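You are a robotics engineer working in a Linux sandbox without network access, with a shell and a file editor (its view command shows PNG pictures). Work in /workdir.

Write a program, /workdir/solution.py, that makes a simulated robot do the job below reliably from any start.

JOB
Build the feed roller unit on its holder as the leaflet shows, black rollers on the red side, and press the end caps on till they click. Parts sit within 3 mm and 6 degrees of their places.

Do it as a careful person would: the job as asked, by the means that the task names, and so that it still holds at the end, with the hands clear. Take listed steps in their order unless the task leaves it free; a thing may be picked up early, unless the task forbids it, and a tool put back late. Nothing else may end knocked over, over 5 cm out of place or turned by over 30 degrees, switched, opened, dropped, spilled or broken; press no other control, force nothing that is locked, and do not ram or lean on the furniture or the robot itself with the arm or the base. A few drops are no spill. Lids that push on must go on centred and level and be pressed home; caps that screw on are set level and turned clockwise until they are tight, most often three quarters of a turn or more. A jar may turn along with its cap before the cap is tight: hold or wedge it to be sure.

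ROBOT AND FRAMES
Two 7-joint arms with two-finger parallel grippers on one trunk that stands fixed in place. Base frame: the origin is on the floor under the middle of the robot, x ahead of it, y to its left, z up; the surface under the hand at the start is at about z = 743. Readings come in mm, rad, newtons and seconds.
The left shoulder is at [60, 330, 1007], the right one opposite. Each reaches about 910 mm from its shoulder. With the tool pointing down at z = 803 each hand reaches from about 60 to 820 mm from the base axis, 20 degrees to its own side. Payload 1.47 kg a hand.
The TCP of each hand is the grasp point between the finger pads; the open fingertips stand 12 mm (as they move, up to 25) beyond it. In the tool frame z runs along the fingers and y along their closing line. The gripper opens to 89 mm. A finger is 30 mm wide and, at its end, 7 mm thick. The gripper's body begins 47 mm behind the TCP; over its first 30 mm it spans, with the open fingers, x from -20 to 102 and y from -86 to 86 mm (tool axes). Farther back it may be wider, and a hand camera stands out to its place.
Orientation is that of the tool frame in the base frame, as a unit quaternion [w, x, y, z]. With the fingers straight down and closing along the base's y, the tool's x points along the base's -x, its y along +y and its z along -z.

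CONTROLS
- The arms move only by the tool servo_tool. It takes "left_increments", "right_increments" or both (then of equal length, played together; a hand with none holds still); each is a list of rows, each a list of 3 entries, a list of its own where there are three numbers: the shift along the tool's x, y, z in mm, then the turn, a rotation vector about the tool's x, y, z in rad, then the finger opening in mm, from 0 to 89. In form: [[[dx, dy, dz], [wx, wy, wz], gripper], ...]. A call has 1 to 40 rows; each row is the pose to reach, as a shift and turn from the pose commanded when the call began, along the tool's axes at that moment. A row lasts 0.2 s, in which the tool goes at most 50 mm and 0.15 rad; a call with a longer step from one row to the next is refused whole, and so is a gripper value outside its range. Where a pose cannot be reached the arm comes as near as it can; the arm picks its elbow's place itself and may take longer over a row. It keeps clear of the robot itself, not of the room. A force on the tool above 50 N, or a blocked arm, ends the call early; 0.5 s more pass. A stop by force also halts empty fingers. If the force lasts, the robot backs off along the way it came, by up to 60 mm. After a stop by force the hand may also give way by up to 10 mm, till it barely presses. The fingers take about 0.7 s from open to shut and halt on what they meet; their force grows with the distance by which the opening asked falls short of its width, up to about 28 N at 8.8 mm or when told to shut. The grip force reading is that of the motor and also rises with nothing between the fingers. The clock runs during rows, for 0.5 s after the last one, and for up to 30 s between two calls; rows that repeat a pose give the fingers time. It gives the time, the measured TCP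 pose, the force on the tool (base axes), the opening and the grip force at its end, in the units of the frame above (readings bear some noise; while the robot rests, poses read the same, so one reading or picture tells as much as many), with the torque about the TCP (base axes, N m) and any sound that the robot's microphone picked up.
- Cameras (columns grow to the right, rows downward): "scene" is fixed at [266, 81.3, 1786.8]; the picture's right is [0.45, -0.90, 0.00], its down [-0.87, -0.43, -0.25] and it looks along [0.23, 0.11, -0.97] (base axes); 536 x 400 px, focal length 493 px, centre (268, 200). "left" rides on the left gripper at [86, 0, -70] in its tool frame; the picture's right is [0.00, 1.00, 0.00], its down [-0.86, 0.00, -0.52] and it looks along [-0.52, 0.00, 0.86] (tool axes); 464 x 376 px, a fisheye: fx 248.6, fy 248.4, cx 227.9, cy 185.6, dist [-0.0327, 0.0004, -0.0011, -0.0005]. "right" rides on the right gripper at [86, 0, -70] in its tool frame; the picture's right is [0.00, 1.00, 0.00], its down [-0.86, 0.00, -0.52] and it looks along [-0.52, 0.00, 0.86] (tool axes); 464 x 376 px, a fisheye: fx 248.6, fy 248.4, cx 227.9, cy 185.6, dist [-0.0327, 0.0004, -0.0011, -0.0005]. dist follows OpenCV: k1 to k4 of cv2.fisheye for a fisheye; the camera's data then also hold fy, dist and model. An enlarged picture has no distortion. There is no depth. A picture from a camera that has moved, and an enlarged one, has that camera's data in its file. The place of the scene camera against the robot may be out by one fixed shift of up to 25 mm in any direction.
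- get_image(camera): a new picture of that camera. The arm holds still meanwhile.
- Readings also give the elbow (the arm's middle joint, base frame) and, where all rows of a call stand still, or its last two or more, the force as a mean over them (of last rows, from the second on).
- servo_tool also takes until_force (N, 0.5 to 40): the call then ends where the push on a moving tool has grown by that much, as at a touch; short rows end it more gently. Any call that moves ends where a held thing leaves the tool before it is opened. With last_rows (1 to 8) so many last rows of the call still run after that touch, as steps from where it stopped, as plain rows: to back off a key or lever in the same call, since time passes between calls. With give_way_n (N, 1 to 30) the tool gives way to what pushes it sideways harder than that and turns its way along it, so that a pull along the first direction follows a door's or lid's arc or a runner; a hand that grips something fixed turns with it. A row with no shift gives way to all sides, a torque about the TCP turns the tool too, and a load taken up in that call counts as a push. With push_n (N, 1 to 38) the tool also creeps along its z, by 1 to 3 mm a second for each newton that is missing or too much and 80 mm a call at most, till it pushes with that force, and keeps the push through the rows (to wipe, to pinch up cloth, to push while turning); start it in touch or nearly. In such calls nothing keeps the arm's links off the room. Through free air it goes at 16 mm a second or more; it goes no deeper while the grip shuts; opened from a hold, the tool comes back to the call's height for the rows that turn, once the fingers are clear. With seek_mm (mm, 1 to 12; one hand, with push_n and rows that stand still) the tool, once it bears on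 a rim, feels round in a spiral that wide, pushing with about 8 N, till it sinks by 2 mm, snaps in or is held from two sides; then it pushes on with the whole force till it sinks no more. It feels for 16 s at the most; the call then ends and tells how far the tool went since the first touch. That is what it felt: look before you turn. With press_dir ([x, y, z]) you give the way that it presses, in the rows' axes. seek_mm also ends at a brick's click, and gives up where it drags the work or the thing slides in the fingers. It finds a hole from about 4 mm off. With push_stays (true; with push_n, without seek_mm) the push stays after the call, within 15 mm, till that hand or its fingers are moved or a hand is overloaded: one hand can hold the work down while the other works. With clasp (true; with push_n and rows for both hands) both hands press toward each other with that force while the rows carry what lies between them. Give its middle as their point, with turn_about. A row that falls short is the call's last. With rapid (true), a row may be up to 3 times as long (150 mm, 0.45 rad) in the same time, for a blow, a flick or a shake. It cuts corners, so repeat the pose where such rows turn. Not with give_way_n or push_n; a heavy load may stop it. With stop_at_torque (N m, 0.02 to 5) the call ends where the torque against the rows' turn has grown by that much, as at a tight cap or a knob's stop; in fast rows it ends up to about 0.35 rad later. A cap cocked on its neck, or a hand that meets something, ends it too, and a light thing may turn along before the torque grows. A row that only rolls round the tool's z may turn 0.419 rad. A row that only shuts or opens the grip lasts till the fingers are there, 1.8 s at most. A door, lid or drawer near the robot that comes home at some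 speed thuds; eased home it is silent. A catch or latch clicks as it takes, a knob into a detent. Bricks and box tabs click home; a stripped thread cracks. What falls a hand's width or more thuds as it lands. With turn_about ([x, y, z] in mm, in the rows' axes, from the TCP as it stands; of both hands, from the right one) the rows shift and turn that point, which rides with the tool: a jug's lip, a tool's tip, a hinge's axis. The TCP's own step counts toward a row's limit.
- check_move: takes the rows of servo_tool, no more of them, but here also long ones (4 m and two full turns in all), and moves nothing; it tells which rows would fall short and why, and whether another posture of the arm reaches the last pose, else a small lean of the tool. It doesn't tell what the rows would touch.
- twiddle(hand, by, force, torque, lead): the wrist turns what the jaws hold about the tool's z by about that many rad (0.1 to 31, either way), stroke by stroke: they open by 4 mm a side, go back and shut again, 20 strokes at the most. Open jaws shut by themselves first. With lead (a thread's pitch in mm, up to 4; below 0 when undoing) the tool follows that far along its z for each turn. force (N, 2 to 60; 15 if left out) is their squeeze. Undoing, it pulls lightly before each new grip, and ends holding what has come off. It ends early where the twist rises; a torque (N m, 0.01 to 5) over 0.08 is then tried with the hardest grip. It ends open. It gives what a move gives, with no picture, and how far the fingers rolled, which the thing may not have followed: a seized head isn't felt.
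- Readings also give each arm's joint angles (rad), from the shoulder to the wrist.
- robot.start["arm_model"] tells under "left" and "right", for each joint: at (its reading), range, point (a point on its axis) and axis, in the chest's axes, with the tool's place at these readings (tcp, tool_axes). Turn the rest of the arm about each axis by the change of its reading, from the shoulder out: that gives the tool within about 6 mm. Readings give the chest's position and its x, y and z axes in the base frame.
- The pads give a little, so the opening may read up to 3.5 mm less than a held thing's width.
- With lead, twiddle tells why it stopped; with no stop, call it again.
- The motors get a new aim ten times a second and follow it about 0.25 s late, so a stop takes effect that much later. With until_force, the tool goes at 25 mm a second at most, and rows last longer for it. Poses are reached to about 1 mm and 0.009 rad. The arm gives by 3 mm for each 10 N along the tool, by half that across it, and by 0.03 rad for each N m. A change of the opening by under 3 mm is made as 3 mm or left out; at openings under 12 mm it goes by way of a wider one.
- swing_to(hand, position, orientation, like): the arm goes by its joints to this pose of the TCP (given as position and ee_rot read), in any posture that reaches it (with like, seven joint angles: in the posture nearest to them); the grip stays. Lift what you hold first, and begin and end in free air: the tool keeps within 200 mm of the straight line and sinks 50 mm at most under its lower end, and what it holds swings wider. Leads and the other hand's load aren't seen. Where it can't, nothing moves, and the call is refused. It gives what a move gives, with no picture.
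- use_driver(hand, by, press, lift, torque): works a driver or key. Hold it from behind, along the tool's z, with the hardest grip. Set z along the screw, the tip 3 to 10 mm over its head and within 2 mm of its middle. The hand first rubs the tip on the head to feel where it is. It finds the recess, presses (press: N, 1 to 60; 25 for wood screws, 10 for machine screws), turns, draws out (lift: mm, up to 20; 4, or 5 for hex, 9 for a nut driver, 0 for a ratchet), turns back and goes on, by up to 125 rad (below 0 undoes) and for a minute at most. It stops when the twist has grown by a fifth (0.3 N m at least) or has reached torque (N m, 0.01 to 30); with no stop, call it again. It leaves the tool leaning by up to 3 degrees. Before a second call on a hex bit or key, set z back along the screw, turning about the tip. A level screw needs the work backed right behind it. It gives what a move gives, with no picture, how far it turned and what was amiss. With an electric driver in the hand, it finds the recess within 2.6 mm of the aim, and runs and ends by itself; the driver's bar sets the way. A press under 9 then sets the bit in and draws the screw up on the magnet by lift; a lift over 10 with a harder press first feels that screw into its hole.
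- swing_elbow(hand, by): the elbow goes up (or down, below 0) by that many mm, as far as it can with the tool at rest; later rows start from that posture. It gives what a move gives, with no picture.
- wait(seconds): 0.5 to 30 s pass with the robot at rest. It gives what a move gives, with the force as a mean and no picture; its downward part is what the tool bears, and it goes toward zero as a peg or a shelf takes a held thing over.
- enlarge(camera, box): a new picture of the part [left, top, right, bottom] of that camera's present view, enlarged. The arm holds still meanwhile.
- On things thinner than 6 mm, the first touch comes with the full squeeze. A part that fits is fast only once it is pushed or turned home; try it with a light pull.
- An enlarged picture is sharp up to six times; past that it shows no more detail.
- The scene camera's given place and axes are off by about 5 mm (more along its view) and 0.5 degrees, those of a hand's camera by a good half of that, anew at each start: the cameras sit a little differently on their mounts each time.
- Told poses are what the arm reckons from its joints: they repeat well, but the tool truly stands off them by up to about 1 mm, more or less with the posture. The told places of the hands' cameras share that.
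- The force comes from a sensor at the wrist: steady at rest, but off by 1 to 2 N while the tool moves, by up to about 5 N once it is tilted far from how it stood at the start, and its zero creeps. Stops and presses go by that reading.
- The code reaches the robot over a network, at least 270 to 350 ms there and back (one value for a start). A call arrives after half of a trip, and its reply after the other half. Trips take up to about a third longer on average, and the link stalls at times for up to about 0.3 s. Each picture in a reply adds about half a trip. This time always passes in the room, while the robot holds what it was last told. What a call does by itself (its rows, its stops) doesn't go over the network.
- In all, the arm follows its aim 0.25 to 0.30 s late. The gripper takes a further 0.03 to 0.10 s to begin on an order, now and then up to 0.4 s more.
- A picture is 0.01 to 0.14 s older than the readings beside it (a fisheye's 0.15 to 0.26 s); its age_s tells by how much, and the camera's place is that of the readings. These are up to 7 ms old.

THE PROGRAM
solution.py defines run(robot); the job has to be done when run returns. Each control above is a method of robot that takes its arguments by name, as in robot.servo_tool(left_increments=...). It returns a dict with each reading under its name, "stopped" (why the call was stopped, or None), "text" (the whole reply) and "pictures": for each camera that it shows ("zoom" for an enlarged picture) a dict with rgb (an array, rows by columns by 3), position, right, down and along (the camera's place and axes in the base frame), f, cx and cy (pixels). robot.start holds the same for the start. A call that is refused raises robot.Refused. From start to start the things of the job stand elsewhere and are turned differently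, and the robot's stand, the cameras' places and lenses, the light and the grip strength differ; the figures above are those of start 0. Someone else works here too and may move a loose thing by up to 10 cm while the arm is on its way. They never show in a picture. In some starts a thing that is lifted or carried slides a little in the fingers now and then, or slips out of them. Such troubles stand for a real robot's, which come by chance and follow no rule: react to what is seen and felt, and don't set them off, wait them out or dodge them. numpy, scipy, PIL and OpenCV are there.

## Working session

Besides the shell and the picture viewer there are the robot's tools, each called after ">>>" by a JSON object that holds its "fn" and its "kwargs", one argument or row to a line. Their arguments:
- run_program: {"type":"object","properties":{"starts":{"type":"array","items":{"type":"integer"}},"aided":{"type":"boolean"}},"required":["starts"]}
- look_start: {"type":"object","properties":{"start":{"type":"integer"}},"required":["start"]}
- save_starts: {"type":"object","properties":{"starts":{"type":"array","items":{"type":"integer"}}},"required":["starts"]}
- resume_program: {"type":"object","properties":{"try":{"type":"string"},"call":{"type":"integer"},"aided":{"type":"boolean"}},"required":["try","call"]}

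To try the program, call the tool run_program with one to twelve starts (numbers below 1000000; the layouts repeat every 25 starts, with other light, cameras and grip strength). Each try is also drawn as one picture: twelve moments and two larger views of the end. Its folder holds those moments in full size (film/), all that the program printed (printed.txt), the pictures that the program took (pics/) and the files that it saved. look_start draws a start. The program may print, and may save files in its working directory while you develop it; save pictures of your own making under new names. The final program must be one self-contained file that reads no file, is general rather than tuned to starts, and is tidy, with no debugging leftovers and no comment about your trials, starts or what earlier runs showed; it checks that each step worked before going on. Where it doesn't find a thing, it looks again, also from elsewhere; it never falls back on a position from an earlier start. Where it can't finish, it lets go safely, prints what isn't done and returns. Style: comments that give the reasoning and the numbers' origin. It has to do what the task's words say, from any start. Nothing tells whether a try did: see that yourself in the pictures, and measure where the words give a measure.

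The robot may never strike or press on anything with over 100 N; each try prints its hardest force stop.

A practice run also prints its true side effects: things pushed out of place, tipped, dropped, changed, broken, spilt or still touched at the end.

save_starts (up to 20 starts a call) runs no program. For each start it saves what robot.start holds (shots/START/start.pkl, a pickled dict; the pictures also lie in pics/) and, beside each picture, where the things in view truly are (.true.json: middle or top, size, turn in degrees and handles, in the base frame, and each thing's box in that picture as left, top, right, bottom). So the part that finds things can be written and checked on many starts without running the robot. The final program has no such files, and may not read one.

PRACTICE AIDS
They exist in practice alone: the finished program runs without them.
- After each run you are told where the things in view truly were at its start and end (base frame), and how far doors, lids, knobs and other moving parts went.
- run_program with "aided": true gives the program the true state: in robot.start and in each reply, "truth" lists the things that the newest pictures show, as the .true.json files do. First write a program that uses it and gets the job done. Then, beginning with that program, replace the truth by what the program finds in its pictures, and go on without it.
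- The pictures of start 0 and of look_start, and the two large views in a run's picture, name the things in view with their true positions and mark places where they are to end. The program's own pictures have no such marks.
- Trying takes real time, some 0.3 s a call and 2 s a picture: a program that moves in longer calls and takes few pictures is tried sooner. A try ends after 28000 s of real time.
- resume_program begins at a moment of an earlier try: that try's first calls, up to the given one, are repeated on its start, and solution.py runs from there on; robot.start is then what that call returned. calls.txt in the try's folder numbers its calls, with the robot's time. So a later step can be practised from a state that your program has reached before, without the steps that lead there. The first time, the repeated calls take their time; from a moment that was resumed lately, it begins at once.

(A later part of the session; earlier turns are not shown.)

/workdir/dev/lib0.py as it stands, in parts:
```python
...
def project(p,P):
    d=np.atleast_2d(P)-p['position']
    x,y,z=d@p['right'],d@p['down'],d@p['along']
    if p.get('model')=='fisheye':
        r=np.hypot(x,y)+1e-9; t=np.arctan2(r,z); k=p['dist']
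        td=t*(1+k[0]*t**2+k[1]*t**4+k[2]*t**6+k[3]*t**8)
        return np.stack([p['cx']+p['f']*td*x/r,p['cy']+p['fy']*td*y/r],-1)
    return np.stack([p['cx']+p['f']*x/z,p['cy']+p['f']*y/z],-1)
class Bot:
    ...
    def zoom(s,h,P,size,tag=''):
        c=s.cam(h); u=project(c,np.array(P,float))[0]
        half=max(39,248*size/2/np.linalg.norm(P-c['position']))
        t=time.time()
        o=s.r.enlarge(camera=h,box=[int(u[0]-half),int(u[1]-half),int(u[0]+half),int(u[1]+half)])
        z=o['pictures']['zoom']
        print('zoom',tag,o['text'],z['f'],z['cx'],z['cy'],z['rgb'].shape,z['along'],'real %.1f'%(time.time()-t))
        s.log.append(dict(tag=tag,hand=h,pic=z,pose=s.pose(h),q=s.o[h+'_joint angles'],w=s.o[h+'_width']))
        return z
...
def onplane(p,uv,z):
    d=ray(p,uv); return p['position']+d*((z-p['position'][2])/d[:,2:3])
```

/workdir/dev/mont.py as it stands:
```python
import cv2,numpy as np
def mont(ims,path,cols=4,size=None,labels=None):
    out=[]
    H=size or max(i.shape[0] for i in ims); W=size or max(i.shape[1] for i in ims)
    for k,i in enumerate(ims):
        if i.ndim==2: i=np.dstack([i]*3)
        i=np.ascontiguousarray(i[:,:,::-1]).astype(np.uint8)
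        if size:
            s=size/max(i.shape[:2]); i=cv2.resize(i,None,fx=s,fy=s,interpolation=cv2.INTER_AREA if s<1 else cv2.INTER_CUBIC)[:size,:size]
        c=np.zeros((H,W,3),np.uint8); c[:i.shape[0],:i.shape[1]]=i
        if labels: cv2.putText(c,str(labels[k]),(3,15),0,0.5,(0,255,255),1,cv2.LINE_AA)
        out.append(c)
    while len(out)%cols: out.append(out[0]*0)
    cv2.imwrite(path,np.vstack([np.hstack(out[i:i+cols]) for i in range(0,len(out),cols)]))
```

>>> {"fn": "run_program", "kwargs": {
  "starts": [17],
  "aided": true
}}

```text
start 17: the program crashed; ended at 7 s after 4 calls; force stops 0; side effects: none; picture: runs/005_start17/film.png
truly, at the start (base frame, mm): roller shaft middle [668.0, 292.0, 827.0], turned -66.0 degrees; black pillar middle [688.0, 249.0, 803.0], turned -66.0 degrees; bearing plate middle [461.0, 187.0, 747.0], turned 119.0 degrees; short steel spacer middle [387.0, 157.0, 746.0], turned -25.0 degrees; black rubber roller middle [687.0, 150.0, 752.0], turned -136.0 degrees; short steel spacer middle [499.0, 291.0, 746.0], turned -118.0 degrees; black rubber roller middle [601.0, 242.0, 752.0], turned -17.0 degrees; long brass spacer middle [531.0, 230.0, 750.0], turned 36.0 degrees; yellow drive gear middle [517.0, 368.0, 747.0], turned 19.0 degrees; roller shaft middle [771.0, -126.0, 827.0], turned -77.0 degrees; black pillar middle [760.0, -79.0, 803.0], turned -77.0 degrees; bearing plate middle [524.0, -283.0, 747.0], turned 116.0 degrees; short steel spacer middle [744.0, -268.0, 746.0], turned 2.0 degrees; white pinch roller middle [610.0, -232.0, 752.0], turned 106.0 degrees; short steel spacer middle [558.0, 103.0, 746.0], turned 61.0 degrees; white pinch roller middle [641.0, -118.0, 752.0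], turned 144.0 degrees
truly, at the end (base frame, mm): roller shaft middle [668.0, 292.0, 827.0], turned -66.0 degrees; black pillar middle [688.0, 249.0, 803.0], turned -66.0 degrees; bearing plate middle [461.0, 187.0, 747.0], turned 119.0 degrees; short steel spacer middle [387.0, 157.0, 746.0], turned -25.0 degrees; black rubber roller middle [687.0, 150.0, 752.0], turned -136.0 degrees; short steel spacer middle [499.0, 291.0, 746.0], turned -118.0 degrees; black rubber roller middle [601.0, 242.0, 752.0], turned -17.0 degrees; long brass spacer middle [531.0, 230.0, 750.0], turned 36.0 degrees; yellow drive gear middle [517.0, 368.0, 747.0], turned 19.0 degrees; roller shaft middle [771.0, -126.0, 827.0], turned -77.0 degrees; black pillar middle [760.0, -79.0, 803.0], turned -77.0 degrees; bearing plate middle [524.0, -283.0, 747.0], turned 116.0 degrees; short steel spacer middle [744.0, -268.0, 746.0], turned 2.0 degrees; white pinch roller middle [610.0, -232.0, 752.0], turned 106.0 degrees; short steel spacer middle [558.0, 103.0, 746.0], turned 61.0 degrees; white pinch roller middle [641.0, -118.0, 752.0], turned 144.0 degrees
move left [ 350  450 1050] err [-0.6  0.5 -0.6] [ 0.002 -0.004  0.   ] F [0.0, -0.2, 0.2] w 88.8 0.0 stop None clock 2.0 real 1.2 rows 6
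move right [ 500 -350 1000] err [ 0.4 -0.7  0.4] [-0.002  0.    -0.004] F [-0.1, -0.4, 0.3] w 88.8 0.1 stop None clock 4.1 real 1.2 rows 6
move right [ 500. -350.  900.] err [-0.6  0.5  0. ] [0.    0.004 0.004] F [-0.4, -0.5, 0.1] w 88.8 0.0 stop None clock 6.0 real 1.0 rows 5
Traceback (most recent call last):
  File "solution.py", line 74, in run
    szoom(b,P+[-20,0,90],300,'side')
    ~~~~~^^^^^^^^^^^^^^^^^^^^^^^^^^^
  File "solution.py", line 66, in szoom
    z=b.r.enlarge(camera='scene',box=[float(u[0]-half*1.34),float(u[1]-half),float(u[0]+half*1.34),float(u[1]+half)])['pictures']['zoom']
      ~~~~~~~~~~~^^^^^^^^^^^^^^^^^^^^^^^^^^^^^^^^^^^^^^^^^^^^^^^^^^^^^^^^^^^^^^^^^^^^^^^^^^^^^^^^^^^^^^^^^^^^^^^^^^^^
Refused: -10.909388626682556 is not a number from 0 to 400
```

```bash
cd /workdir && sed -i 's/box=\[float(u\[0\]-half\*1.34),float(u\[1\]-half),float(u\[0\]+half\*1.34),float(u\[1\]+half)\]/box=np.clip([u[0]-half*1.34,u[1]-half,u[0]+half*1.34,u[1]+half],0,[536,400,536,400]).tolist()/' dev/p2.py && sed -i 's/box=\[int(u\[0\]-half),int(u\[1\]-half),int(u\[0\]+half),int(u\[1\]+half)\]/box=np.clip([u[0]-half,u[1]-half,u[0]+half,u[1]+half],0,[464,376,464,376]).tolist()/' dev/lib0.py && cat dev/lib0.py dev/p2.py > solution.py
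```

```text
(no output)
```

>>> {"fn": "run_program", "kwargs": {
  "starts": [17],
  "aided": true
}}

```text
start 17: the program ran to its end; ended at 146 s after 83 calls; force stops 0; side effects: none; picture: runs/006_start17/film.png
truly, at the start (base frame, mm): roller shaft middle [668.0, 292.0, 827.0], turned -66.0 degrees; black pillar middle [688.0, 249.0, 803.0], turned -66.0 degrees; bearing plate middle [461.0, 187.0, 747.0], turned 119.0 degrees; short steel spacer middle [387.0, 157.0, 746.0], turned -25.0 degrees; black rubber roller middle [687.0, 150.0, 752.0], turned -136.0 degrees; short steel spacer middle [499.0, 291.0, 746.0], turned -118.0 degrees; black rubber roller middle [601.0, 242.0, 752.0], turned -17.0 degrees; long brass spacer middle [531.0, 230.0, 750.0], turned 36.0 degrees; yellow drive gear middle [517.0, 368.0, 747.0], turned 19.0 degrees; roller shaft middle [771.0, -126.0, 827.0], turned -77.0 degrees; black pillar middle [760.0, -79.0, 803.0], turned -77.0 degrees; bearing plate middle [524.0, -283.0, 747.0], turned 116.0 degrees; short steel spacer middle [744.0, -268.0, 746.0], turned 2.0 degrees; white pinch roller middle [610.0, -232.0, 752.0], turned 106.0 degrees; short steel spacer middle [558.0, 103.0, 746.0], turned 61.0 degrees; white pinch roller middle [641.0, -118.0, 752.0], turned 144.0 degrees
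truly, at the end (base frame, mm): roller shaft middle [668.0, 292.0, 827.0], turned -66.0 degrees; black pillar middle [688.0, 249.0, 803.0], turned -66.0 degrees; bearing plate middle [461.0, 187.0, 747.0], turned 119.0 degrees; short steel spacer middle [387.0, 157.0, 746.0], turned -25.0 degrees; black rubber roller middle [687.0, 150.0, 752.0], turned -136.0 degrees; short steel spacer middle [499.0, 291.0, 746.0], turned -118.0 degrees; black rubber roller middle [601.0, 242.0, 752.0], turned -17.0 degrees; long brass spacer middle [531.0, 230.0, 750.0], turned 36.0 degrees; yellow drive gear middle [517.0, 368.0, 747.0], turned 19.0 degrees; roller shaft middle [771.0, -126.0, 827.0], turned -77.0 degrees; black pillar middle [760.0, -79.0, 803.0], turned -77.0 degrees; bearing plate middle [524.0, -283.0, 747.0], turned 116.0 degrees; short steel spacer middle [744.0, -268.0, 746.0], turned 2.0 degrees; white pinch roller middle [610.0, -232.0, 752.0], turned 106.0 degrees; short steel spacer middle [558.0, 103.0, 746.0], turned 61.0 degrees; white pinch roller middle [641.0, -118.0, 752.0], turned 144.0 degrees
5, -0.436, 2.3, -0.253, 1.429, -2.77]
right_elbow: [-66.1, -377.9, 1272.1]
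left joints allow a turn about the tool's z of: [2.443, -4.538]
chest position: [0.0, -0.1, 1007.1]
chest axes: [[1.0, 0.0, 0.0], [0.0, 1.0, 0.0], [0.0, 0.0, 1.0]]
stopped in row 11 (left hand): the force on the tool changed by as much as was asked; the commanded pose now lies on the row's line, as far along as the tool got
move left [661.1  78.3 791.5] err [0.1 0.  0. ] [0.003 0.    0.   ] F [-0.3, 0.0, 0.4] w 0.0 22.3 stop None clock 133.3 real 1.2 rows 4
move left [661.  78. 804.] err [ 0.  -0.2  0.2] [-0.006 -0.001  0.001] F [-0.3, -0.1, 0.2] w 0.0 22.9 stop None clock 135.1 real 1.2 rows 4
move left [661.  78. 779.] err [ 0.3 -0.1 12.6] [ 0.001  0.002 -0.002] F [-0.2, -0.1, 0.7] w 0.0 22.5 stop stopped in row 11 (left hand): the force on the tool changed by as much as was asked; the commanded pose now lies on the row's line, as far along as the tool got clock 138.2 real 2.0 rows 17
    {'stopped in row 11 (left hand)': "the force on the tool changed by as much as was asked; the commanded pose now lies on the row's line, as far along as the tool got"}
clock: 138.2
left_position: [661.3, 77.9, 791.6]
left_ee_rot: [0.0, 0.789, -0.615, 0.001]
left_force: [-0.2, -0.1, 0.7]
left_ft_torque: [-0.02, -0.02, 0.0]
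left_width: 0.0
left_gripper_force: 22.5
left_joint angles: [0.962, 1.052, -0.906, 1.311, 0.838, 1.168, -1.335]
left_elbow: [248.9, 132.1, 1124.0]
right_position: [352.8, -450.4, 1050.1]
right_ee_rot: [-0.002, 0.246, 0.969, 0.0]
right_force: [-0.2, 0.1, 0.1]
right_ft_torque: [-0.01, -0.03, 0.0]
right_width: 88.8
right_gripper_force: 0.1
right_joint angles: [0.197, -0.625, -0.436, 2.3, -0.253, 1.429, -2.77]
right_elbow: [-66.1, -377.9, 1272.1]
left joints allow a turn about the tool's z of: [2.443, -4.538]
chest position: [0.0, -0.1, 1007.1]
chest axes: [[1.0, 0.0, 0.0], [0.0, 1.0, 0.0], [0.0, 0.0, 1.0]]
stopped in row 11 (left hand): the force on the tool changed by as much as was asked; the commanded pose now lies on the row's line, as far along as the tool got
move left [661.3  77.9 791.6] err [ 0.1 -0.2  0. ] [-0.     0.     0.003] F [-0.2, 0.1, 0.3] w 0.0 22.7 stop None clock 139.9 real 1.1 rows 4
move left [636.  72. 999.] err [-0.1  1.  -0.9] [-0.002  0.001 -0.003] F [-0.4, -0.3, -0.2] w 88.8 0.0 stop None clock 142.0 real 1.3 rows 6
move left [ 350  450 1050] err [ 1.2 -2.3  0.7] [-0.004  0.001 -0.007] F [-0.2, -0.1, 0.0] w 88.8 0.0 stop None clock 145.6 real 1.9 rows 12
```

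```bash
cd /workdir; grep '^move' runs/006_start17/printed.txt | sed 's/stop None//; s/real.*//' | cut -c1-140 | sed -n '4,30p'; python3 -c "
import sys; sys.path.insert(0,'dev')
from mont import *
from lib0 import *
L=pickle.load(open('runs/006_start17/log.pkl','rb'))
# rectify scene zooms into tool plane
ims=[];lab=[]
for l in L[:14]:
    p,R=l['pose']
    if l['hand']=='scene':
        s=1.5 if l['tag'] in('side','front') else 3.0
        u,v=np.meshgrid((np.arange(464)-232)/s,(np.arange(464)-(400 if s<2 else 330))/s)
        ax=R[:,0] if l['tag']=='side' else R[:,1]
        P=p+u[...,None]*ax+v[...,None]*R[:,2]
        uv=project(l['pic'],P.reshape(-1,3)).reshape(464,464,2).astype(np.float32)
        im=cv2.remap(l['pic']['rgb'],uv,None,cv2.INTER_CUBIC)
        im=(255*(im/255.)**0.6).astype(np.uint8)
        for k in range(-300,300,20):
            x=int(232+k*s); y=int((400 if s<2 else 330)+k*s)
            if 0<=x<464: im[::4,x]=(255,0,0) if k else (0,0,255)
            if 0<=y<464: im[y,::4]=(255,0,0) if k else (0,0,255)
        ims.append(im);lab.append(l['tag'])
ims+=[L[i]['pic']['rgb'] for i in (7,9,11,13)];lab+=['39','26','15','0']
mont(ims,'tmp/a.png',labels=lab)
"
```

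```text
move right [ 500. -350.  900.] err [ 0.2  0.3 -0.2] [-0.006 -0.005  0.003] F [-0.4, 0.0, 0.3] w 88.8 0.0  clock 10.5 
move right [ 500.2 -349.7  899.8] err [0.  0.1 0. ] [0. 0. 0.] F [-0.4, 0.1, 0.2] w 88.8 0.1  clock 12.7 
move right [ 500.2 -349.6  899.8] err [0. 0. 0.] [0. 0. 0.] F [-0.4, 0.1, 0.2] w 55.9 0.1  clock 15.9 
move right [ 500.2 -349.6  899.8] err [ 0.  -0.1  0. ] [0. 0. 0.] F [-0.4, 0.1, 0.2] w 38.9 0.0  clock 18.8 
move right [ 500.2 -349.7  899.8] err [0.  0.1 0. ] [0. 0. 0.] F [-0.3, 0.0, 0.2] w 25.9 0.1  clock 21.9 
move right [ 500.2 -349.6  899.8] err [0. 0. 0.] [0. 0. 0.] F [-0.4, 0.0, 0.2] w 14.9 0.0  clock 24.8 
move right [ 500.2 -349.6  899.8] err [0. 0. 0.] [0. 0. 0.] F [-0.4, -0.1, 0.3] w 0.0 22.9  clock 27.9 
move right [ 500 -350 1000] err [ 0.1 -0.8 -0.1] [ 0.003  0.005 -0.003] F [-0.9, -0.4, 0.2] w 88.8 0.0  clock 30.4 
move right [636.  72. 989.] err [ -7.8 -22.4  -1. ] [ 0.    -0.003  0.026] F [-0.4, -0.3, -0.1] w 88.8 0.0  clock 34.0 
move right [639.5  57.8 853.2] err [-0.1  0.5  0. ] [-0.003  0.002 -0.001] F [-0.7, -0.4, 0.4] w 88.8 0.0  clock 36.4 
move right [630.4  94.5 934.8] err [  1.1 -10.4 -21.8] [ 0.     0.    -0.002] F [-0.3, -0.3, 0.5] w 88.8 0.1  clock 38.5 
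move right [637.9  71.4 880.4] err [ 0.1 -0.8  0.4] [ 0.001  0.004 -0.001] F [-0.1, -0.6, 0.2] w 88.8 0.0  clock 42.2 
move right [634.6  70.5 880.4] err [ 0.5  0.3 -0.1] [-0.005  0.002 -0.001] F [-0.3, -0.1, 0.2] w 88.8 0.1  clock 47.5 
move right [634.   72.4 880.4] err [-0.3  0.4 -0.5] [-0.002 -0.004 -0.001] F [-0.3, -0.2, 0.1] w 88.8 0.0  clock 51.1 
move right [635.4  73.9 880.4] err [ 0.1 -0.6  0.4] [ 0.002 -0.001  0.002] F [-0.7, -0.2, 0.4] w 88.8 0.0  clock 55.0 
move right [599.5  60.1 892.9] err [-0.2  0.7  0.1] [0.001 0.    0.003] F [-0.5, -0.4, -0.4] w 88.8 0.1  clock 59.7 
move right [645.7  33.1 873. ] err [ 0.3 -0.4  0. ] [ 0.001 -0.004 -0.002] F [0.2, -0.3, -0.2] w 88.8 0.0  clock 64.1 
move right [618.8 141.1 920.6] err [ 12.5 -49.6 -21. ] [-0.006  0.292  0.004] F [-0.2, 0.0, 0.5] w 88.8 0.0  clock 66.2 
move right [639.5  57.8 853.2] err [-1.4  0.1 -0.6] [ 0.004  0.002 -0.009] F [-0.4, -0.3, 0.2] w 88.8 0.0  clock 68.6 
move right [661.  78. 804.] err [-0.8 -1.3  0.2] [-0.007  0.001  0.009] F [0.0, -0.6, 0.0] w 0.0 22.5  clock 71.5 
move right [661.  78. 779.] err [-1.9 -1.4 24. ] [-0.006  0.002  0.009] F [-0.1, 0.0, 0.0] w 0.0 22.6  clock 73.0 
move right [659.1  76.6 803. ] err [0.1 0.  0. ] [0. 0. 0.] F [-0.1, -0.4, 0.0] w 0.0 22.6  clock 74.8 
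move right [661.  78. 804.] err [-1.7 -1.3 -0.1] [-0.003 -0.     0.001] F [-0.5, -0.5, 0.2] w 0.0 22.2  clock 76.7 
move right [661.  78. 779.] err [-1.6 -1.2 23.9] [-0.006 -0.001  0.001] F [-0.1, -0.5, 0.4] w 0.0 22.1  clock 78.0 
move right [659.4  76.8 802.9] err [-0.1  0.  -0.1] [0. 0. 0.] F [-0.2, -0.6, 0.4] w 0.0 22.6  clock 79.7 
move right [636.  72. 999.] err [ 10.3   0.5 -99.5] [-0.002  0.001  0.   ] F [-0.5, -0.5, 0.4] w 88.8 0.1  clock 81.2 
move right [ 350 -450 1050] err [ 2.9 -0.4  0.1] [ 0.001  0.004 -0.003] F [-0.3, -0.5, 0.6] w 88.8 0.1  clock 86.5 
```

View /workdir/tmp/a.png

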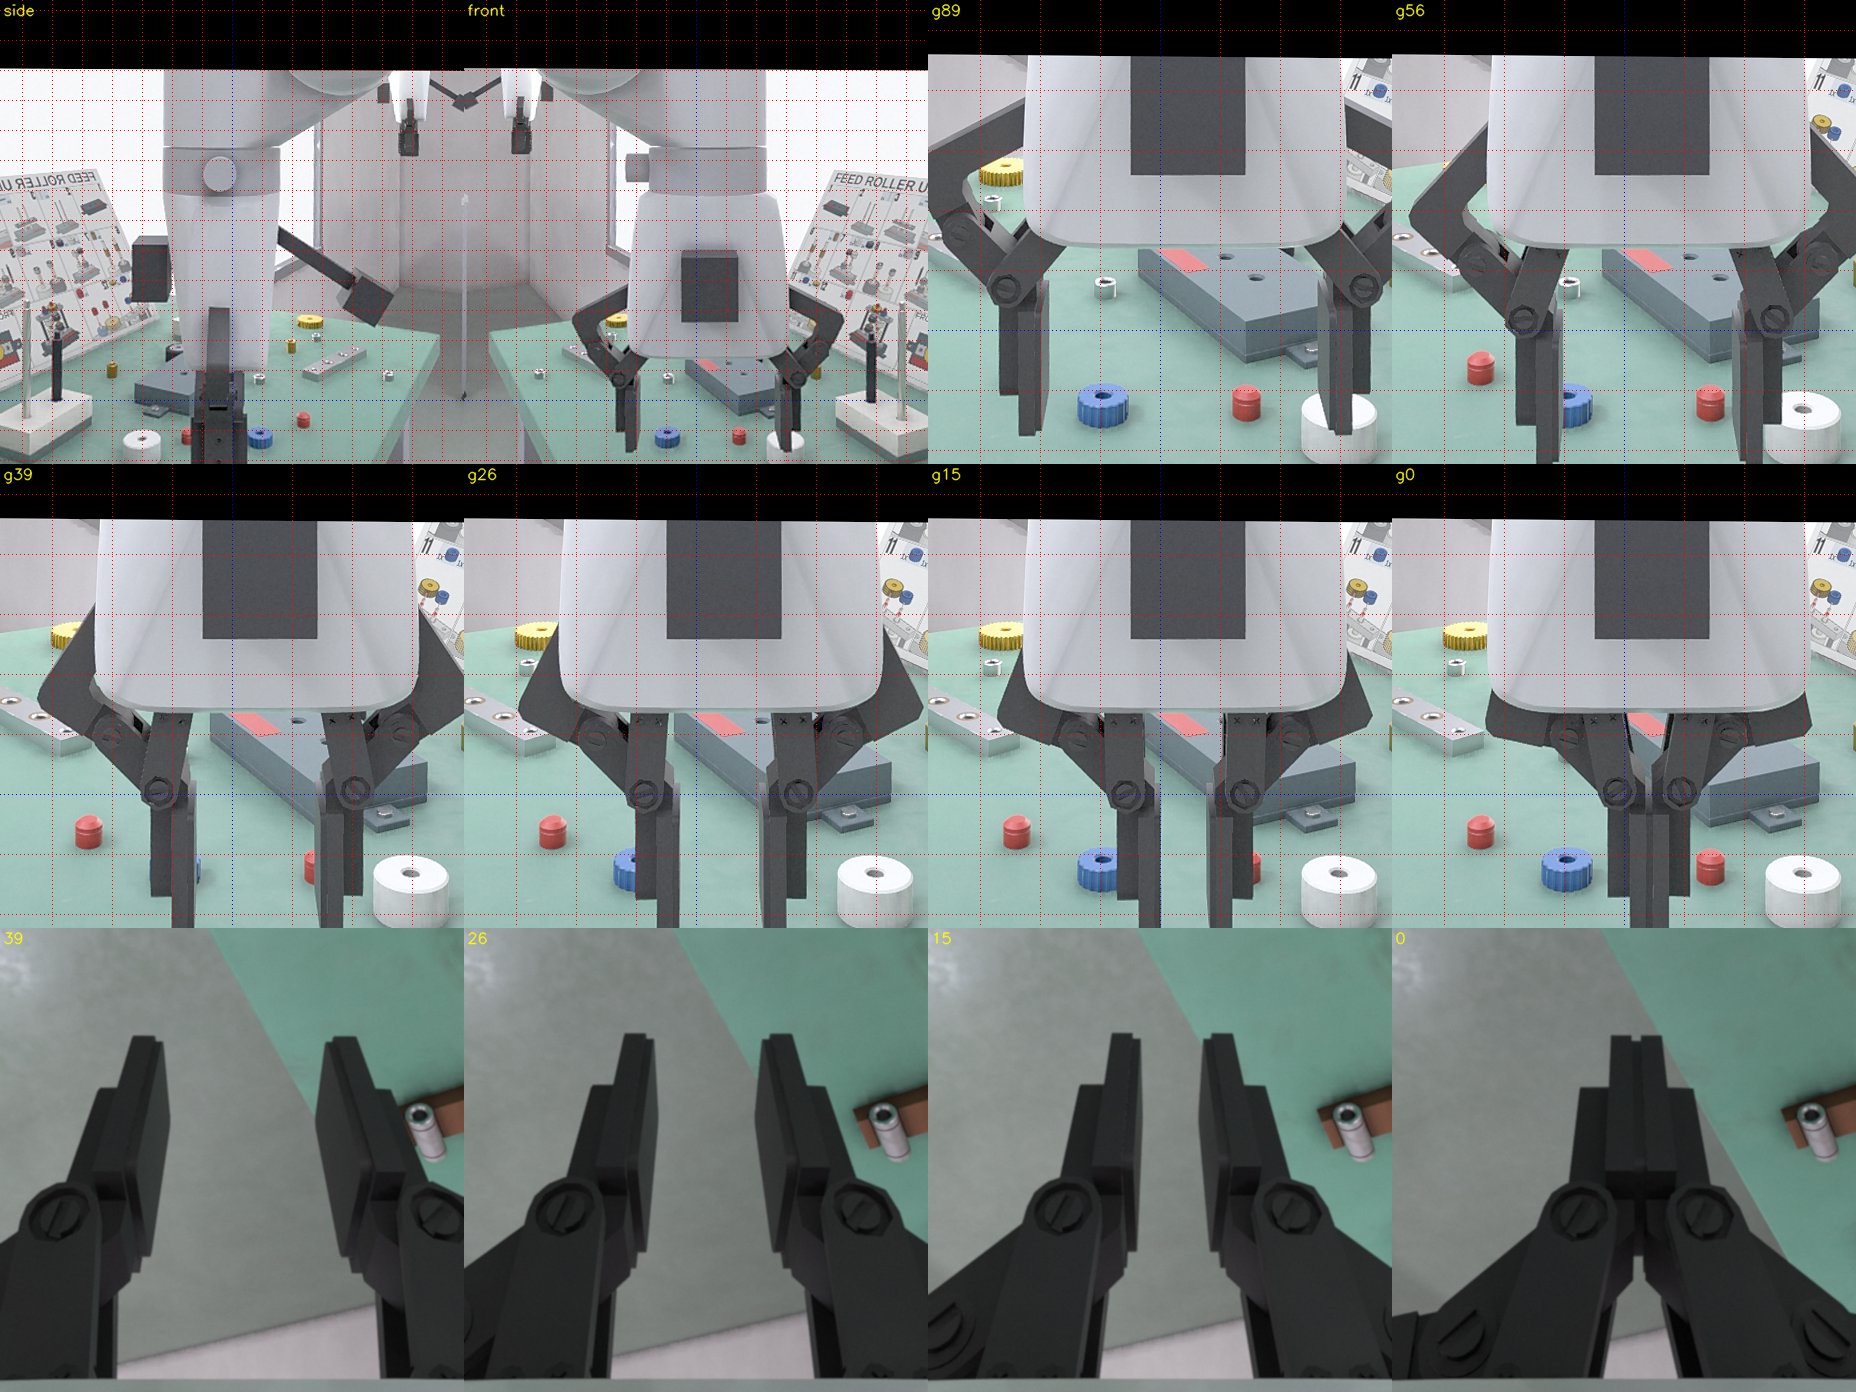

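```bash
cd /workdir
grep -v -e '^move' -e '^zoom' -e '^left' -e '^right' -e '^chest' -e '^clock' runs/006_start17/printed.txt | sort | uniq | cut -c1-330 | head -8
cat > dev/layouts.py <<'EOF'
import sys; sys.path.insert(0,'/workdir/dev')
from lib0 import *
import json
def layout(i):
    s=pickle.load(open(f'/workdir/shots/{i}/start.pkl','rb'))
    T=json.load(open(f'/workdir/shots/{i}/pics/000_scene.true.json'))['things']
    tz=T[2]['foot_top_z'][0]
    out=[]
    for c,p in s['pictures'].items():
        if c=='scene': continue
        im=p['rgb'].astype(float)
        m=((im[...,0]>1.6*im[...,1])&(im[...,0]>1.4*im[...,2])&(im[...,0]>60)).astype(np.uint8)
        cs,_=cv2.findContours(m,cv2.RETR_EXTERNAL,cv2.CHAIN_APPROX_NONE)
        for k in cs:
            if len(k)<12: continue
            P=onplane(p,k[:,0],tz+26)
            (cx,cy),(a,b),ang=cv2.minAreaRect(P[:,:2].astype(np.float32))
            if a<b: a,b,ang=b,a,ang+90
            if 45<a<90 and 8<b<30 and cy>-400: out.append((cx,cy,ang))
    x,y,a=np.mean(out,0); a=np.radians(a)
    u=np.array([np.cos(a),np.sin(a)]); v=np.array([np.sin(a),-np.cos(a)])
    return s,T,tz,np.array([x,y])-36*u+26*v,u,v
if __name__=='__main__':
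    S={'L':np.array([60,330]),'R':np.array([60,-330])}
    rel=[]
    for i in range(25):
        s,T,tz,c,u,v=layout(i)
        d={k:[round(np.linalg.norm(c+o*u-p)) for o in (20,-20)] for k,p in S.items()}
        far=[]
        for t in T:
            P=np.array(t['centre'][:2]); rel.append([(P-c)@u,(P-c)@v])
            dd=[round(np.linalg.norm(P-p)) for p in S.values()]
            if min(dd)>705: far.append((t['name'].split()[-1][:5],*dd))
        print(i,c.round(),d,far)
    rel=np.array(rel); print(rel.min(0),rel.max(0))
EOF
python3 dev/layouts.py
```

```text
    {'stopped in row 11 (left hand)': "the force on the tool changed by as much as was asked; the commanded pose now lies on the row's line, as far along as the tool got"}
stopped in row 11 (left hand): the force on the tool changed by as much as was asked; the commanded pose now lies on the row's line, as far along as the tool got
0 [550.  93.] {'L': [534, 555], 'R': [659, 636]} []
1 [573.  64.] {'L': [566, 590], 'R': [657, 638]} [('space', 711, 778)]
2 [675. -90.] {'L': [735, 755], 'R': [669, 651]} [('shaft', 813, 828), ('pilla', 827, 804), ('space', 750, 743)]
3 [593. 100.] {'L': [570, 592], 'R': [694, 675]} [('space', 814, 787), ('space', 714, 893), ('space', 733, 730)]
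4 [ 659. -189.] {'L': [784, 801], 'R': [625, 606]} [('shaft', 843, 750), ('pilla', 859, 726), ('space', 841, 817)]
5 [ 620. -103.] {'L': [697, 720], 'R': [613, 596]} [('space', 836, 760)]
6 [622. 142.] {'L': [582, 603], 'R': [743, 725]} [('rolle', 713, 1045), ('space', 732, 833), ('shaft', 786, 738), ('pilla', 751, 743), ('rolle', 882, 823)]
7 [641.  64.] {'L': [628, 650], 'R': [711, 694]} [('plate', 754, 813)]
8 [ 580. -160.] {'L': [704, 725], 'R': [557, 537]} [('shaft', 723, 766), ('pilla', 739, 739)]
9 [557. -86.] {'L': [637, 659], 'R': [564, 543]} []
10 [627. -42.] {'L': [669, 688], 'R': [647, 626]} []
11 [ 649. -150.] {'L': [752, 768], 'R': [627, 606]} [('shaft', 728, 781), ('pilla', 708, 735), ('rolle', 884, 759), ('rolle', 925, 720)]
12 [624.  -2.] {'L': [643, 665], 'R': [662, 643]} [('space', 821, 814), ('space', 806, 755), ('gear', 708, 759)]
13 [566. -98.] {'L': [651, 676], 'R': [566, 548]} []
14 [582.  -2.] {'L': [607, 630], 'R': [626, 607]} [('space', 767, 719)]
15 [664. -42.] {'L': [700, 720], 'R': [679, 660]} [('space', 734, 759), ('space', 820, 709), ('space', 833, 774)]
16 [ 562. -107.] {'L': [655, 677], 'R': [560, 539]} []
17 [637.  73.] {'L': [620, 644], 'R': [711, 697]} [('shaft', 845, 740), ('pilla', 811, 744)]
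18 [622.  22.] {'L': [627, 655], 'R': [670, 658]} [('rolle', 789, 760)]
19 [ 643. -275.] {'L': [829, 852], 'R': [592, 581]} [('shaft', 796, 759), ('pilla', 796, 722), ('rolle', 917, 732)]
20 [608. -37.] {'L': [647, 671], 'R': [630, 613]} [('rolle', 711, 792), ('space', 832, 713)]
21 [476.  60.] {'L': [484, 507], 'R': [583, 557]} []
22 [618. -20.] {'L': [650, 668], 'R': [649, 627]} [('space', 760, 739), ('rolle', 724, 882), ('space', 722, 713)]
23 [616.  61.] {'L': [606, 630], 'R': [688, 671]} [('space', 758, 752), ('shaft', 844, 750), ('pilla', 820, 765)]
24 [686.  -2.] {'L': [697, 720], 'R': [714, 699]} [('space', 817, 792), ('space', 869, 722), ('space', 753, 755), ('rolle', 835, 746)]
[-405.5225709  -234.58519553] [354.21604744 259.62731861]
```

```bash
cd /workdir && mkdir -p src && cat > src/b_vision.py <<'EOF'


# --------------------------------------------------------------------------------------
# Geometry and pictures
# --------------------------------------------------------------------------------------

UP = np.array([0.0, 0.0, 1.0])


def unit(v):
    return v / np.maximum(np.linalg.norm(v, axis=-1, keepdims=True), 1e-9)


def wrap(angle):
    return (angle + np.pi) % (2 * np.pi) - np.pi


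def heading(v):
    return np.arctan2(v[1], v[0])


def turn(vector):
    return Rotation.from_rotvec(vector).as_matrix()


def turn_z(angle):
    c, s = np.cos(angle), np.sin(angle)
    return np.array([[c, -s, 0.0], [s, c, 0.0], [0.0, 0.0, 1.0]])


class Pose:
    """A place and three axes (the columns of R)."""

    def __init__(self, p=(0.0, 0.0, 0.0), R=None):
        self.p = np.array(p, float)
        self.R = np.eye(3) if R is None else R

    def __call__(self, points):
        return np.asarray(points, float) @ self.R.T + self.p

    def __mul__(self, other):
        return Pose(self(other.p), self.R @ other.R)

    def inverse(self):
        return Pose(-self.p @ self.R, self.R.T)

    def local(self, points):
        return (np.asarray(points, float) - self.p) @ self.R

    def moved(self, shift):
        return Pose(self.p + shift, self.R)

    def nudged(self, change):
        """Shifted by change[:3] and turned by change[3:] about its own place, in outer axes."""
        return Pose(self.p + change[:3], turn(change[3:]) @ self.R)

    def tilt(self):
        return np.arccos(np.clip(self.R[2, 2], -1, 1))


class Picture:
    """A picture with its camera; `mount` corrects the told place of that camera."""

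    def __init__(self, data, mount=None):
        self.told = Pose(data["position"], np.column_stack([data["right"], data["down"], data["along"]]))
        self.eye = self.told * mount if mount else self.told
        self.rgb = np.asarray(data["rgb"])
        self.size = np.array(self.rgb.shape[1::-1])
        self.f = np.array([data["f"], data.get("fy", data["f"])])
        # The told centre counts from the picture's corner, array indices from a pixel's middle.
        self.centre = np.array([data["cx"], data["cy"]]) - 0.5
        self.dist = data["dist"] if data.get("model") == "fisheye" else None

    def _stretch(self, angle):
        return 1 + sum(k * angle ** (2 * i + 2) for i, k in enumerate(self.dist))

    def project(self, points, eye=None):
        q = (eye or self.eye).local(points)
        if self.dist is None:
            return self.centre + self.f * q[..., :2] / np.maximum(q[..., 2:], 1e-3)
        angle = np.arctan2(np.linalg.norm(q[..., :2], axis=-1, keepdims=True), q[..., 2:])
        angle = np.minimum(angle, 1.5)
        return self.centre + self.f * unit(q[..., :2]) * angle * self._stretch(angle)

    def rays(self, pixels):
        q = (np.asarray(pixels, float) - self.centre) / self.f
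        ahead = np.ones_like(q[..., :1])
        if self.dist is not None:
            angle = bent = np.linalg.norm(q, axis=-1, keepdims=True)
            for _ in range(5):
                angle = bent / self._stretch(angle)
            q, ahead = unit(q) * np.sin(angle), np.cos(angle)
        return unit(np.concatenate([q, ahead], -1)) @ self.eye.R.T

    def on_plane(self, pixels, point, normal=UP):
        rays = self.rays(pixels)
        return self.eye.p + rays * ((point - self.eye.p) @ normal / (rays @ normal))[..., None]

    def scale(self, point):
        """Pixels for each mm at that point."""
        return self.f[0] / self.eye.local(point)[2]

    def inside(self, pixels, margin=2):
        return np.all((pixels >= margin) & (pixels <= self.size - 1 - margin), -1)

    def colours(self, points):
        """The colours seen at those points; NaN outside the picture."""
        pixels = self.project(points)
        at = np.clip(np.round(pixels), 0, self.size - 1).astype(int)
        return np.where(self.inside(pixels, 0)[..., None], self.rgb[at[..., 1], at[..., 0]], np.nan)

    @cached_property
    def edges(self):
        """Sub-pixel edge points and their normals, from the colour channel that shows each best."""
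        # The square root evens out the contrast between dark and bright parts.
        smooth = cv2.GaussianBlur(np.sqrt(self.rgb.astype(np.float32) + 12) * 22, (0, 0), 1.1)
        gx, gy = (cv2.Sobel(smooth, cv2.CV_32F, i, 1 - i) for i in (1, 0))
        best = np.argmax(gx ** 2 + gy ** 2, 2)[..., None]
        gx, gy = (np.take_along_axis(g, best, 2)[..., 0] for g in (gx, gy))
        strength = np.hypot(gx, gy)
        # Most of a picture is plain, so a low quantile of the slope measures its grain.
        grain = max(np.percentile(strength, 35), 2.0)
        rows, cols = np.nonzero(cv2.Canny((8 * gx).astype(np.int16), (8 * gy).astype(np.int16),
                                          8 * 2.4 * grain, 8 * 4.2 * grain, L2gradient=True))
        normals = unit(np.column_stack([gx[rows, cols], gy[rows, cols]]).astype(float))
        points = np.column_stack([cols, rows]).astype(float)
        before, at, after = (map_coordinates(strength, (points + s * normals).T[::-1], order=1)
                             for s in (-1, 0, 1))
        peak = np.clip(0.5 * (after - before) / np.maximum(2 * at - before - after, 1e-3), -0.7, 0.7)
        return points + peak[:, None] * normals, normals

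    @cached_property
    def edge_tree(self):
        return cKDTree(self.edges[0])

    @cached_property
    def edge_gaps(self):
        """For each of 12 directions, the distance of each pixel to an edge that runs that way."""
        points, normals = self.edges
        at = np.clip(np.round(points), 0, self.size - 1).astype(int)
        gaps = []
        for angle in np.arange(12) * np.pi / 12:
            alike = np.abs(normals @ [np.cos(angle), np.sin(angle)]) > np.cos(np.radians(18))
            blank = np.ones(self.size[::-1], np.uint8)
            blank[at[alike, 1], at[alike, 0]] = 0
            gaps.append(np.minimum(cv2.distanceTransform(blank, cv2.DIST_L2, 3), 50))
        return gaps

    def draw(self, outline, pose):
        """Pixels and normals of an outline (points and tangents in a thing's own frame)."""
        pixels = self.project(pose(outline[:, :3]))
        along = unit(self.project(pose(outline[:, :3] + 0.05 * outline[:, 3:])) - pixels)
        return pixels, np.column_stack([-along[:, 1], along[:, 0]])

    def pair(self, pixels, normals, gate):
        """For each drawn point the nearest edge point that runs the same way, and whether there is one."""
        points, edge_normals = self.edges
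        if len(points) < 30 or not len(pixels):
            return pixels, np.zeros(len(pixels), bool)
        gap, index = self.edge_tree.query(pixels, k=20)
        gap[np.abs(np.einsum("nkd,nd->nk", edge_normals[index], normals)) < np.cos(np.radians(25))] = np.inf
        found = points[index[np.arange(len(index)), gap.argmin(1)]]
        across = np.abs(np.sum((found - pixels) * normals, 1))
        return found, (gap.min(1) < gate + 1) & (across < gate)

    def search(self, outline, pose, reach, slack=2.0, count=1):
        """Pixel shifts (up to `reach`) that lay the outline on edges, each with its share of support."""
        pixels, normals = self.draw(outline, pose)
        n = int(min(reach, self.size.max()))
        votes = np.zeros((2 * n + 1, 2 * n + 1), np.float32)
        bins = np.round(np.arctan2(normals[:, 1], normals[:, 0]) * 12 / np.pi).astype(int) % 12
        near = {b: np.exp(-0.5 * (self.edge_gaps[b] / np.float32(slack)) ** 2) for b in set(bins)}
        for (x, y), b in zip(np.round(pixels).astype(int), bins):
            x0, y0 = max(x - n, 0), max(y - n, 0)
            x1, y1 = min(x + n + 1, self.size[0]), min(y + n + 1, self.size[1])
            if x1 > x0 and y1 > y0:
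                votes[y0 - y + n:y1 - y + n, x0 - x + n:x1 - x + n] += near[b][y0:y1, x0:x1]
        peaks = []
        for _ in range(count):
            _, top, _, where = cv2.minMaxLoc(votes)
            peaks.append((np.array(where) - n, top / max(len(pixels), 1)))
            cv2.circle(votes, where, int(2 * slack) + 1, 0, -1)
        return peaks


def fit(pictures, shape, pose, freedom, gate=4.0):
    """Moves a shape till its outline lies on the pictures' edges. Gives its pose and its support.

    `shape(eye)` is the outline seen from a place in the thing's own frame. Each row of `freedom`
    is a way in which the pose may change (shift and turn), as large as that change is likely to be.
    The support is the share of the outline that ends within 1.2 px of an edge.
    """
    freedom = np.asarray(freedom, float)
    amounts = np.zeros(len(freedom))
    support = 0.0
    for width in (gate, gate, 0.7 * gate, 0.5 * gate, 2.0, 1.5, 1.2):
        now = pose.nudged(amounts @ freedom)
        slopes, misses, hits, total = [np.eye(len(freedom))], [-amounts], 0, 0
        for picture in pictures:
            outline = shape(now.local(picture.eye.p))
            pixels, normals = picture.draw(outline, now)
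            found, good = picture.pair(pixels, normals, width)
            hits += good.sum()
            # An outline that is mostly out of view must not pass on a few points.
            total += max(picture.inside(pixels).sum(), 0.6 * len(pixels))
            miss = np.sum((found - pixels) * normals, 1)[good]
            weight = 1 / np.sqrt(1 + (2.5 * miss / width) ** 2)
            moved = [picture.project(now.nudged(1e-3 * way)(outline[good, :3])) for way in freedom]
            slopes.append(weight[:, None] * np.column_stack(
                [1e3 * np.sum((m - pixels[good]) * normals[good], 1) for m in moved]))
            misses.append(weight * miss)
        support = hits / max(total, 1)
        amounts += np.linalg.lstsq(np.vstack(slopes), np.concatenate(misses), rcond=None)[0]
    return pose.nudged(amounts @ freedom), support


def locate(picture, shape, guesses, freedom, reach, slack=2.0, tries=3):
    """Looks for a shape within `reach` mm of each guessed pose, at the guess's height, and fits it."""
    starts = []
    for guess in guesses:
        outline = shape(guess.local(picture.eye.p))
        if len(outline) < 8:
            continue
        middle = guess(outline[:, :3].mean(0))
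        for shift, share in picture.search(outline, guess, reach * abs(picture.scale(middle)), slack, tries):
            starts.append((share, guess.moved(picture.on_plane(picture.project(middle) + shift, middle) - middle)))
    starts.sort(key=lambda start: -start[0])
    fits = [fit([picture], shape, start, freedom, 2 * slack) for _, start in starts[:tries]]
    return max(fits, key=lambda result: result[1], default=(guesses[0], 0.0))


def shifts(size, *ways):
    return [np.r_[size * np.asarray(way, float), 0, 0, 0] for way in ways]


def turns(size, *axes):
    return [np.r_[0, 0, 0, size * np.asarray(axis, float)] for axis in axes]


SLIDE = shifts(10, (1, 0, 0), (0, 1, 0))


def circle(radius, z, x=0.0, count=36):
    a = (np.arange(count) + 0.5) * 2 * np.pi / count
    c, s = np.cos(a), np.sin(a)
    return np.column_stack([x + radius * c, radius * s, np.full(count, z), -s, c, 0 * a])


def line(a, b, count):
    a, b = np.asarray(a, float), np.asarray(b, float)
    points = a + ((np.arange(count) + 0.5) / count)[:, None] * (b - a)
    return np.hstack([points, np.tile(unit(b - a), (count, 1))])


def rectangle(x0, x1, y0, y1, z, step):
    corners = np.array([(x0, y0, z), (x1, y0, z), (x1, y1, z), (x0, y1, z)], float)
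    return np.vstack([line(a, b, int(np.linalg.norm(b - a) / step) + 1)
                      for a, b in zip(corners, np.roll(corners, -1, 0))])
EOF
cat > src/a_head.py <<'EOF'
"""Builds the feed roller unit on its holder."""
from functools import cached_property

import cv2
import numpy as np
from scipy.ndimage import map_coordinates
from scipy.optimize import least_squares
from scipy.spatial import cKDTree
from scipy.spatial.transform import Rotation
EOF
cat > dev/load.py <<'EOF'
import glob,sys,pickle,json
sys.path.insert(0,'/workdir/dev')
from mont import mont
for _f in sorted(glob.glob('/workdir/src/*.py')): exec(compile(open(_f).read(),_f,'exec'))
np.set_printoptions(precision=2,suppress=True,linewidth=170)
def overlay(pic,items,edges=False,k=1):
    im=cv2.resize(pic.rgb,None,fx=k,fy=k,interpolation=cv2.INTER_CUBIC)
    if edges:
        for x,y in (pic.edges[0]+.5)*k-.5: im[int(np.clip(round(y),0,im.shape[0]-1)),int(np.clip(round(x),0,im.shape[1]-1))]=(0,255,255)
    for shape,pose in items:
        o=shape(pose.local(pic.eye.p)); px,n=pic.draw(o,pose); _,g=pic.pair(px,n,1.2)
        for (x,y),gg in zip((px+.5)*k-.5,g): cv2.circle(im,(int(round(x)),int(round(y))),1,(0,255,0) if gg else (255,0,255),-1)
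    return im
EOF
cat > dev/m1.py <<'EOF'
from load import *
L=[l for l in pickle.load(open('/workdir/runs/006_start17/log.pkl','rb')) if l['tag']=='cal']
D=np.array([72,38,4,68,-35,-17,20,5,6.5,1.5])
def model(D):
    cs=[(-D[0],-D[1]),(D[0],-D[1]),(D[0],D[1]),(-D[0],D[1])]; ss=[(D[2],D[4]),(D[3],D[4]),(D[3],D[5]),(D[2],D[5])]
    return np.vstack([line((*c[i],0),(*c[(i+1)%4],0),n[i%2]) for c,n in((cs,(30,16)),(ss,(24,8))) for i in range(4)]+[circle(D[7],-D[9],s*D[6],24) for s in(1,-1)])
ims=[];res={}
for h in('right','left'):
    P=[Picture(l['pic']) for l in L if l['hand']==h]
    poses=[]
    for p in P:
        sh=lambda e:model(D)
        po,s=locate(p,sh,[Pose([636,72,767],turn_z(np.radians(104)))],SLIDE+shifts(10,UP)+turns(.1,UP)+turns(.005,(1,0,0),(0,1,0)),15,slack=4)
        poses.append(po)
    res[h]=(P,poses)
for it,gate in enumerate((6,5,3,2,1.5)):
    M=model(D);obs=[]
    for hi,h in enumerate(res):
        P,poses=res[h]
        for k,p in enumerate(P):
            poses[k],s=fit([p],lambda e:M,poses[k],SLIDE+shifts(10,UP)+turns(.1,UP)+turns(.005,(1,0,0),(0,1,0)))
            px,n=p.draw(M,poses[k]); f,g=p.pair(px,n,gate); obs.append((hi,p,f,n,g))
            if it==4: print(h,poses[k].p,round(s,2))
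    def r(x,split=False):
        M=model(x[24:]); out=[]
        for hi,p,f,n,g in obs:
            y=x[hi*12:hi*12+12]
            H=Pose([636,72,767],turn_z(np.radians(104))).nudged(y[:6]); eye=p.told*Pose().nudged(y[6:])
            out.append(np.sum((p.project(H(M[g,:3]),eye)-f[g])*n[g],1)/p.scale(H.p))
        return out if split else np.concatenate(out+[0.01*(x[24:]-D)])
    x=least_squares(r,np.r_[np.zeros(24),D],loss='soft_l1',f_scale=0.3).x
    D=x[24:]
    print(D)
for hi,h in enumerate(res):
    y=x[hi*12:hi*12+12]; print(h,y[:3]+[636,72,767],np.degrees(y[3:6]),y[6:9],np.degrees(y[9:]))
    for p,po in zip(*res[h]):
        print('   ',(p.told*Pose().nudged(y[6:])*p.told.inverse()*po).p-y[:3]-[636,72,767])
print(np.array([np.sqrt(np.mean(a**2)) for a in r(x,True)]))
mont([overlay(res['left'][0][k],[(lambda e:model(D),res['left'][1][k])],edges=k==1) for k in (0,1,6)],'/workdir/tmp/a.png',cols=3)
EOF
cd dev && time python3 m1.py
```

```text
[ 75.35  40.15  13.89  75.11 -39.99 -17.91  20.31   4.5    6.5    1.13]
[ 78.34  42.08 139.05  77.75 -42.02 -19.07  20.73   4.6    6.5    0.96]
[ 84.3   45.53 -33.68  83.92 -45.5  -20.3   21.59   4.74   6.5    0.53]
[ 87.43  46.89 -10.1   87.07 -46.81 -20.42  21.27   4.6    6.5    0.64]
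right [645.9   68.88 764.11] 0.17
right [644.14  74.43 783.68] 0.09
right [639.44  70.28 771.77] 0.34
right [644.92  64.42 765.23] 0.2
right [645.59  64.39 776.65] 0.15
right [639.71  67.63 762.97] 0.23
right [643.32  65.89 767.57] 0.2
right [644.46  68.92 771.34] 0.14
right [646.95  64.82 757.29] 0.18
right [646.7   67.35 762.8 ] 0.16
left [640.79  71.11 761.17] 0.22
left [640.25  70.49 762.86] 0.17
left [638.91  71.09 766.68] 0.26
left [645.64  63.76 775.89] 0.18
left [646.66  67.34 773.37] 0.12
left [645.63  63.78 754.21] 0.27
left [642.4   67.06 759.73] 0.34
left [639.15  65.99 772.26] 0.13
left [639.93  71.5  761.41] 0.22
left [640.77  71.41 759.58] 0.22
[ 82.82  48.   -59.85  81.31 -47.86 -20.38  20.28   4.41   6.5   -1.75]
right [642.01  67.55 763.41] [ 0.45 -0.67 -0.22] [-4.29  3.01  1.38] [ 0.72  0.33 -0.72]
    [ 0.8  -0.64  0.1 ]
    [-0.88  5.44 19.41]
    [-2.64 -0.82  7.68]
    [-0.13 -1.4   1.14]
    [ 3.19  0.57 12.71]
    [ 0.8   2.01 -1.01]
    [-0.07  1.48  3.28]
    [-0.66 -0.11  6.93]
    [ 2.11 -3.99 -7.21]
    [ 1.63 -2.17 -1.21]
left [641.42  67.89 762.94] [ 1.65  5.13 -9.03] [-1.63 -0.25  0.19] [ 0.1  -1.09  9.44]
    [ 0.7   2.42 -2.48]
    [ 0.06  1.85 -0.8 ]
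    [-1.73  1.16  3.05]
    [ 4.25 -3.4  12.81]
    [ 3.34 -0.09 10.73]
    [ 1.7  -5.24 -8.72]
    [ 0.55  0.02 -3.41]
    [-1.4  -2.38  9.07]
    [ 0.71  3.06 -2.6 ]
    [ 0.5   2.65 -4.09]
[0.47 2.21 0.37 0.74 1.68 1.34 0.56 1.38 1.57 1.73 0.84 0.42 0.98 1.44 1.54 0.32 0.62 1.45 0.88 1.34]
real	0m9.839s
user	0m16.142s
sys	0m0.408s
```

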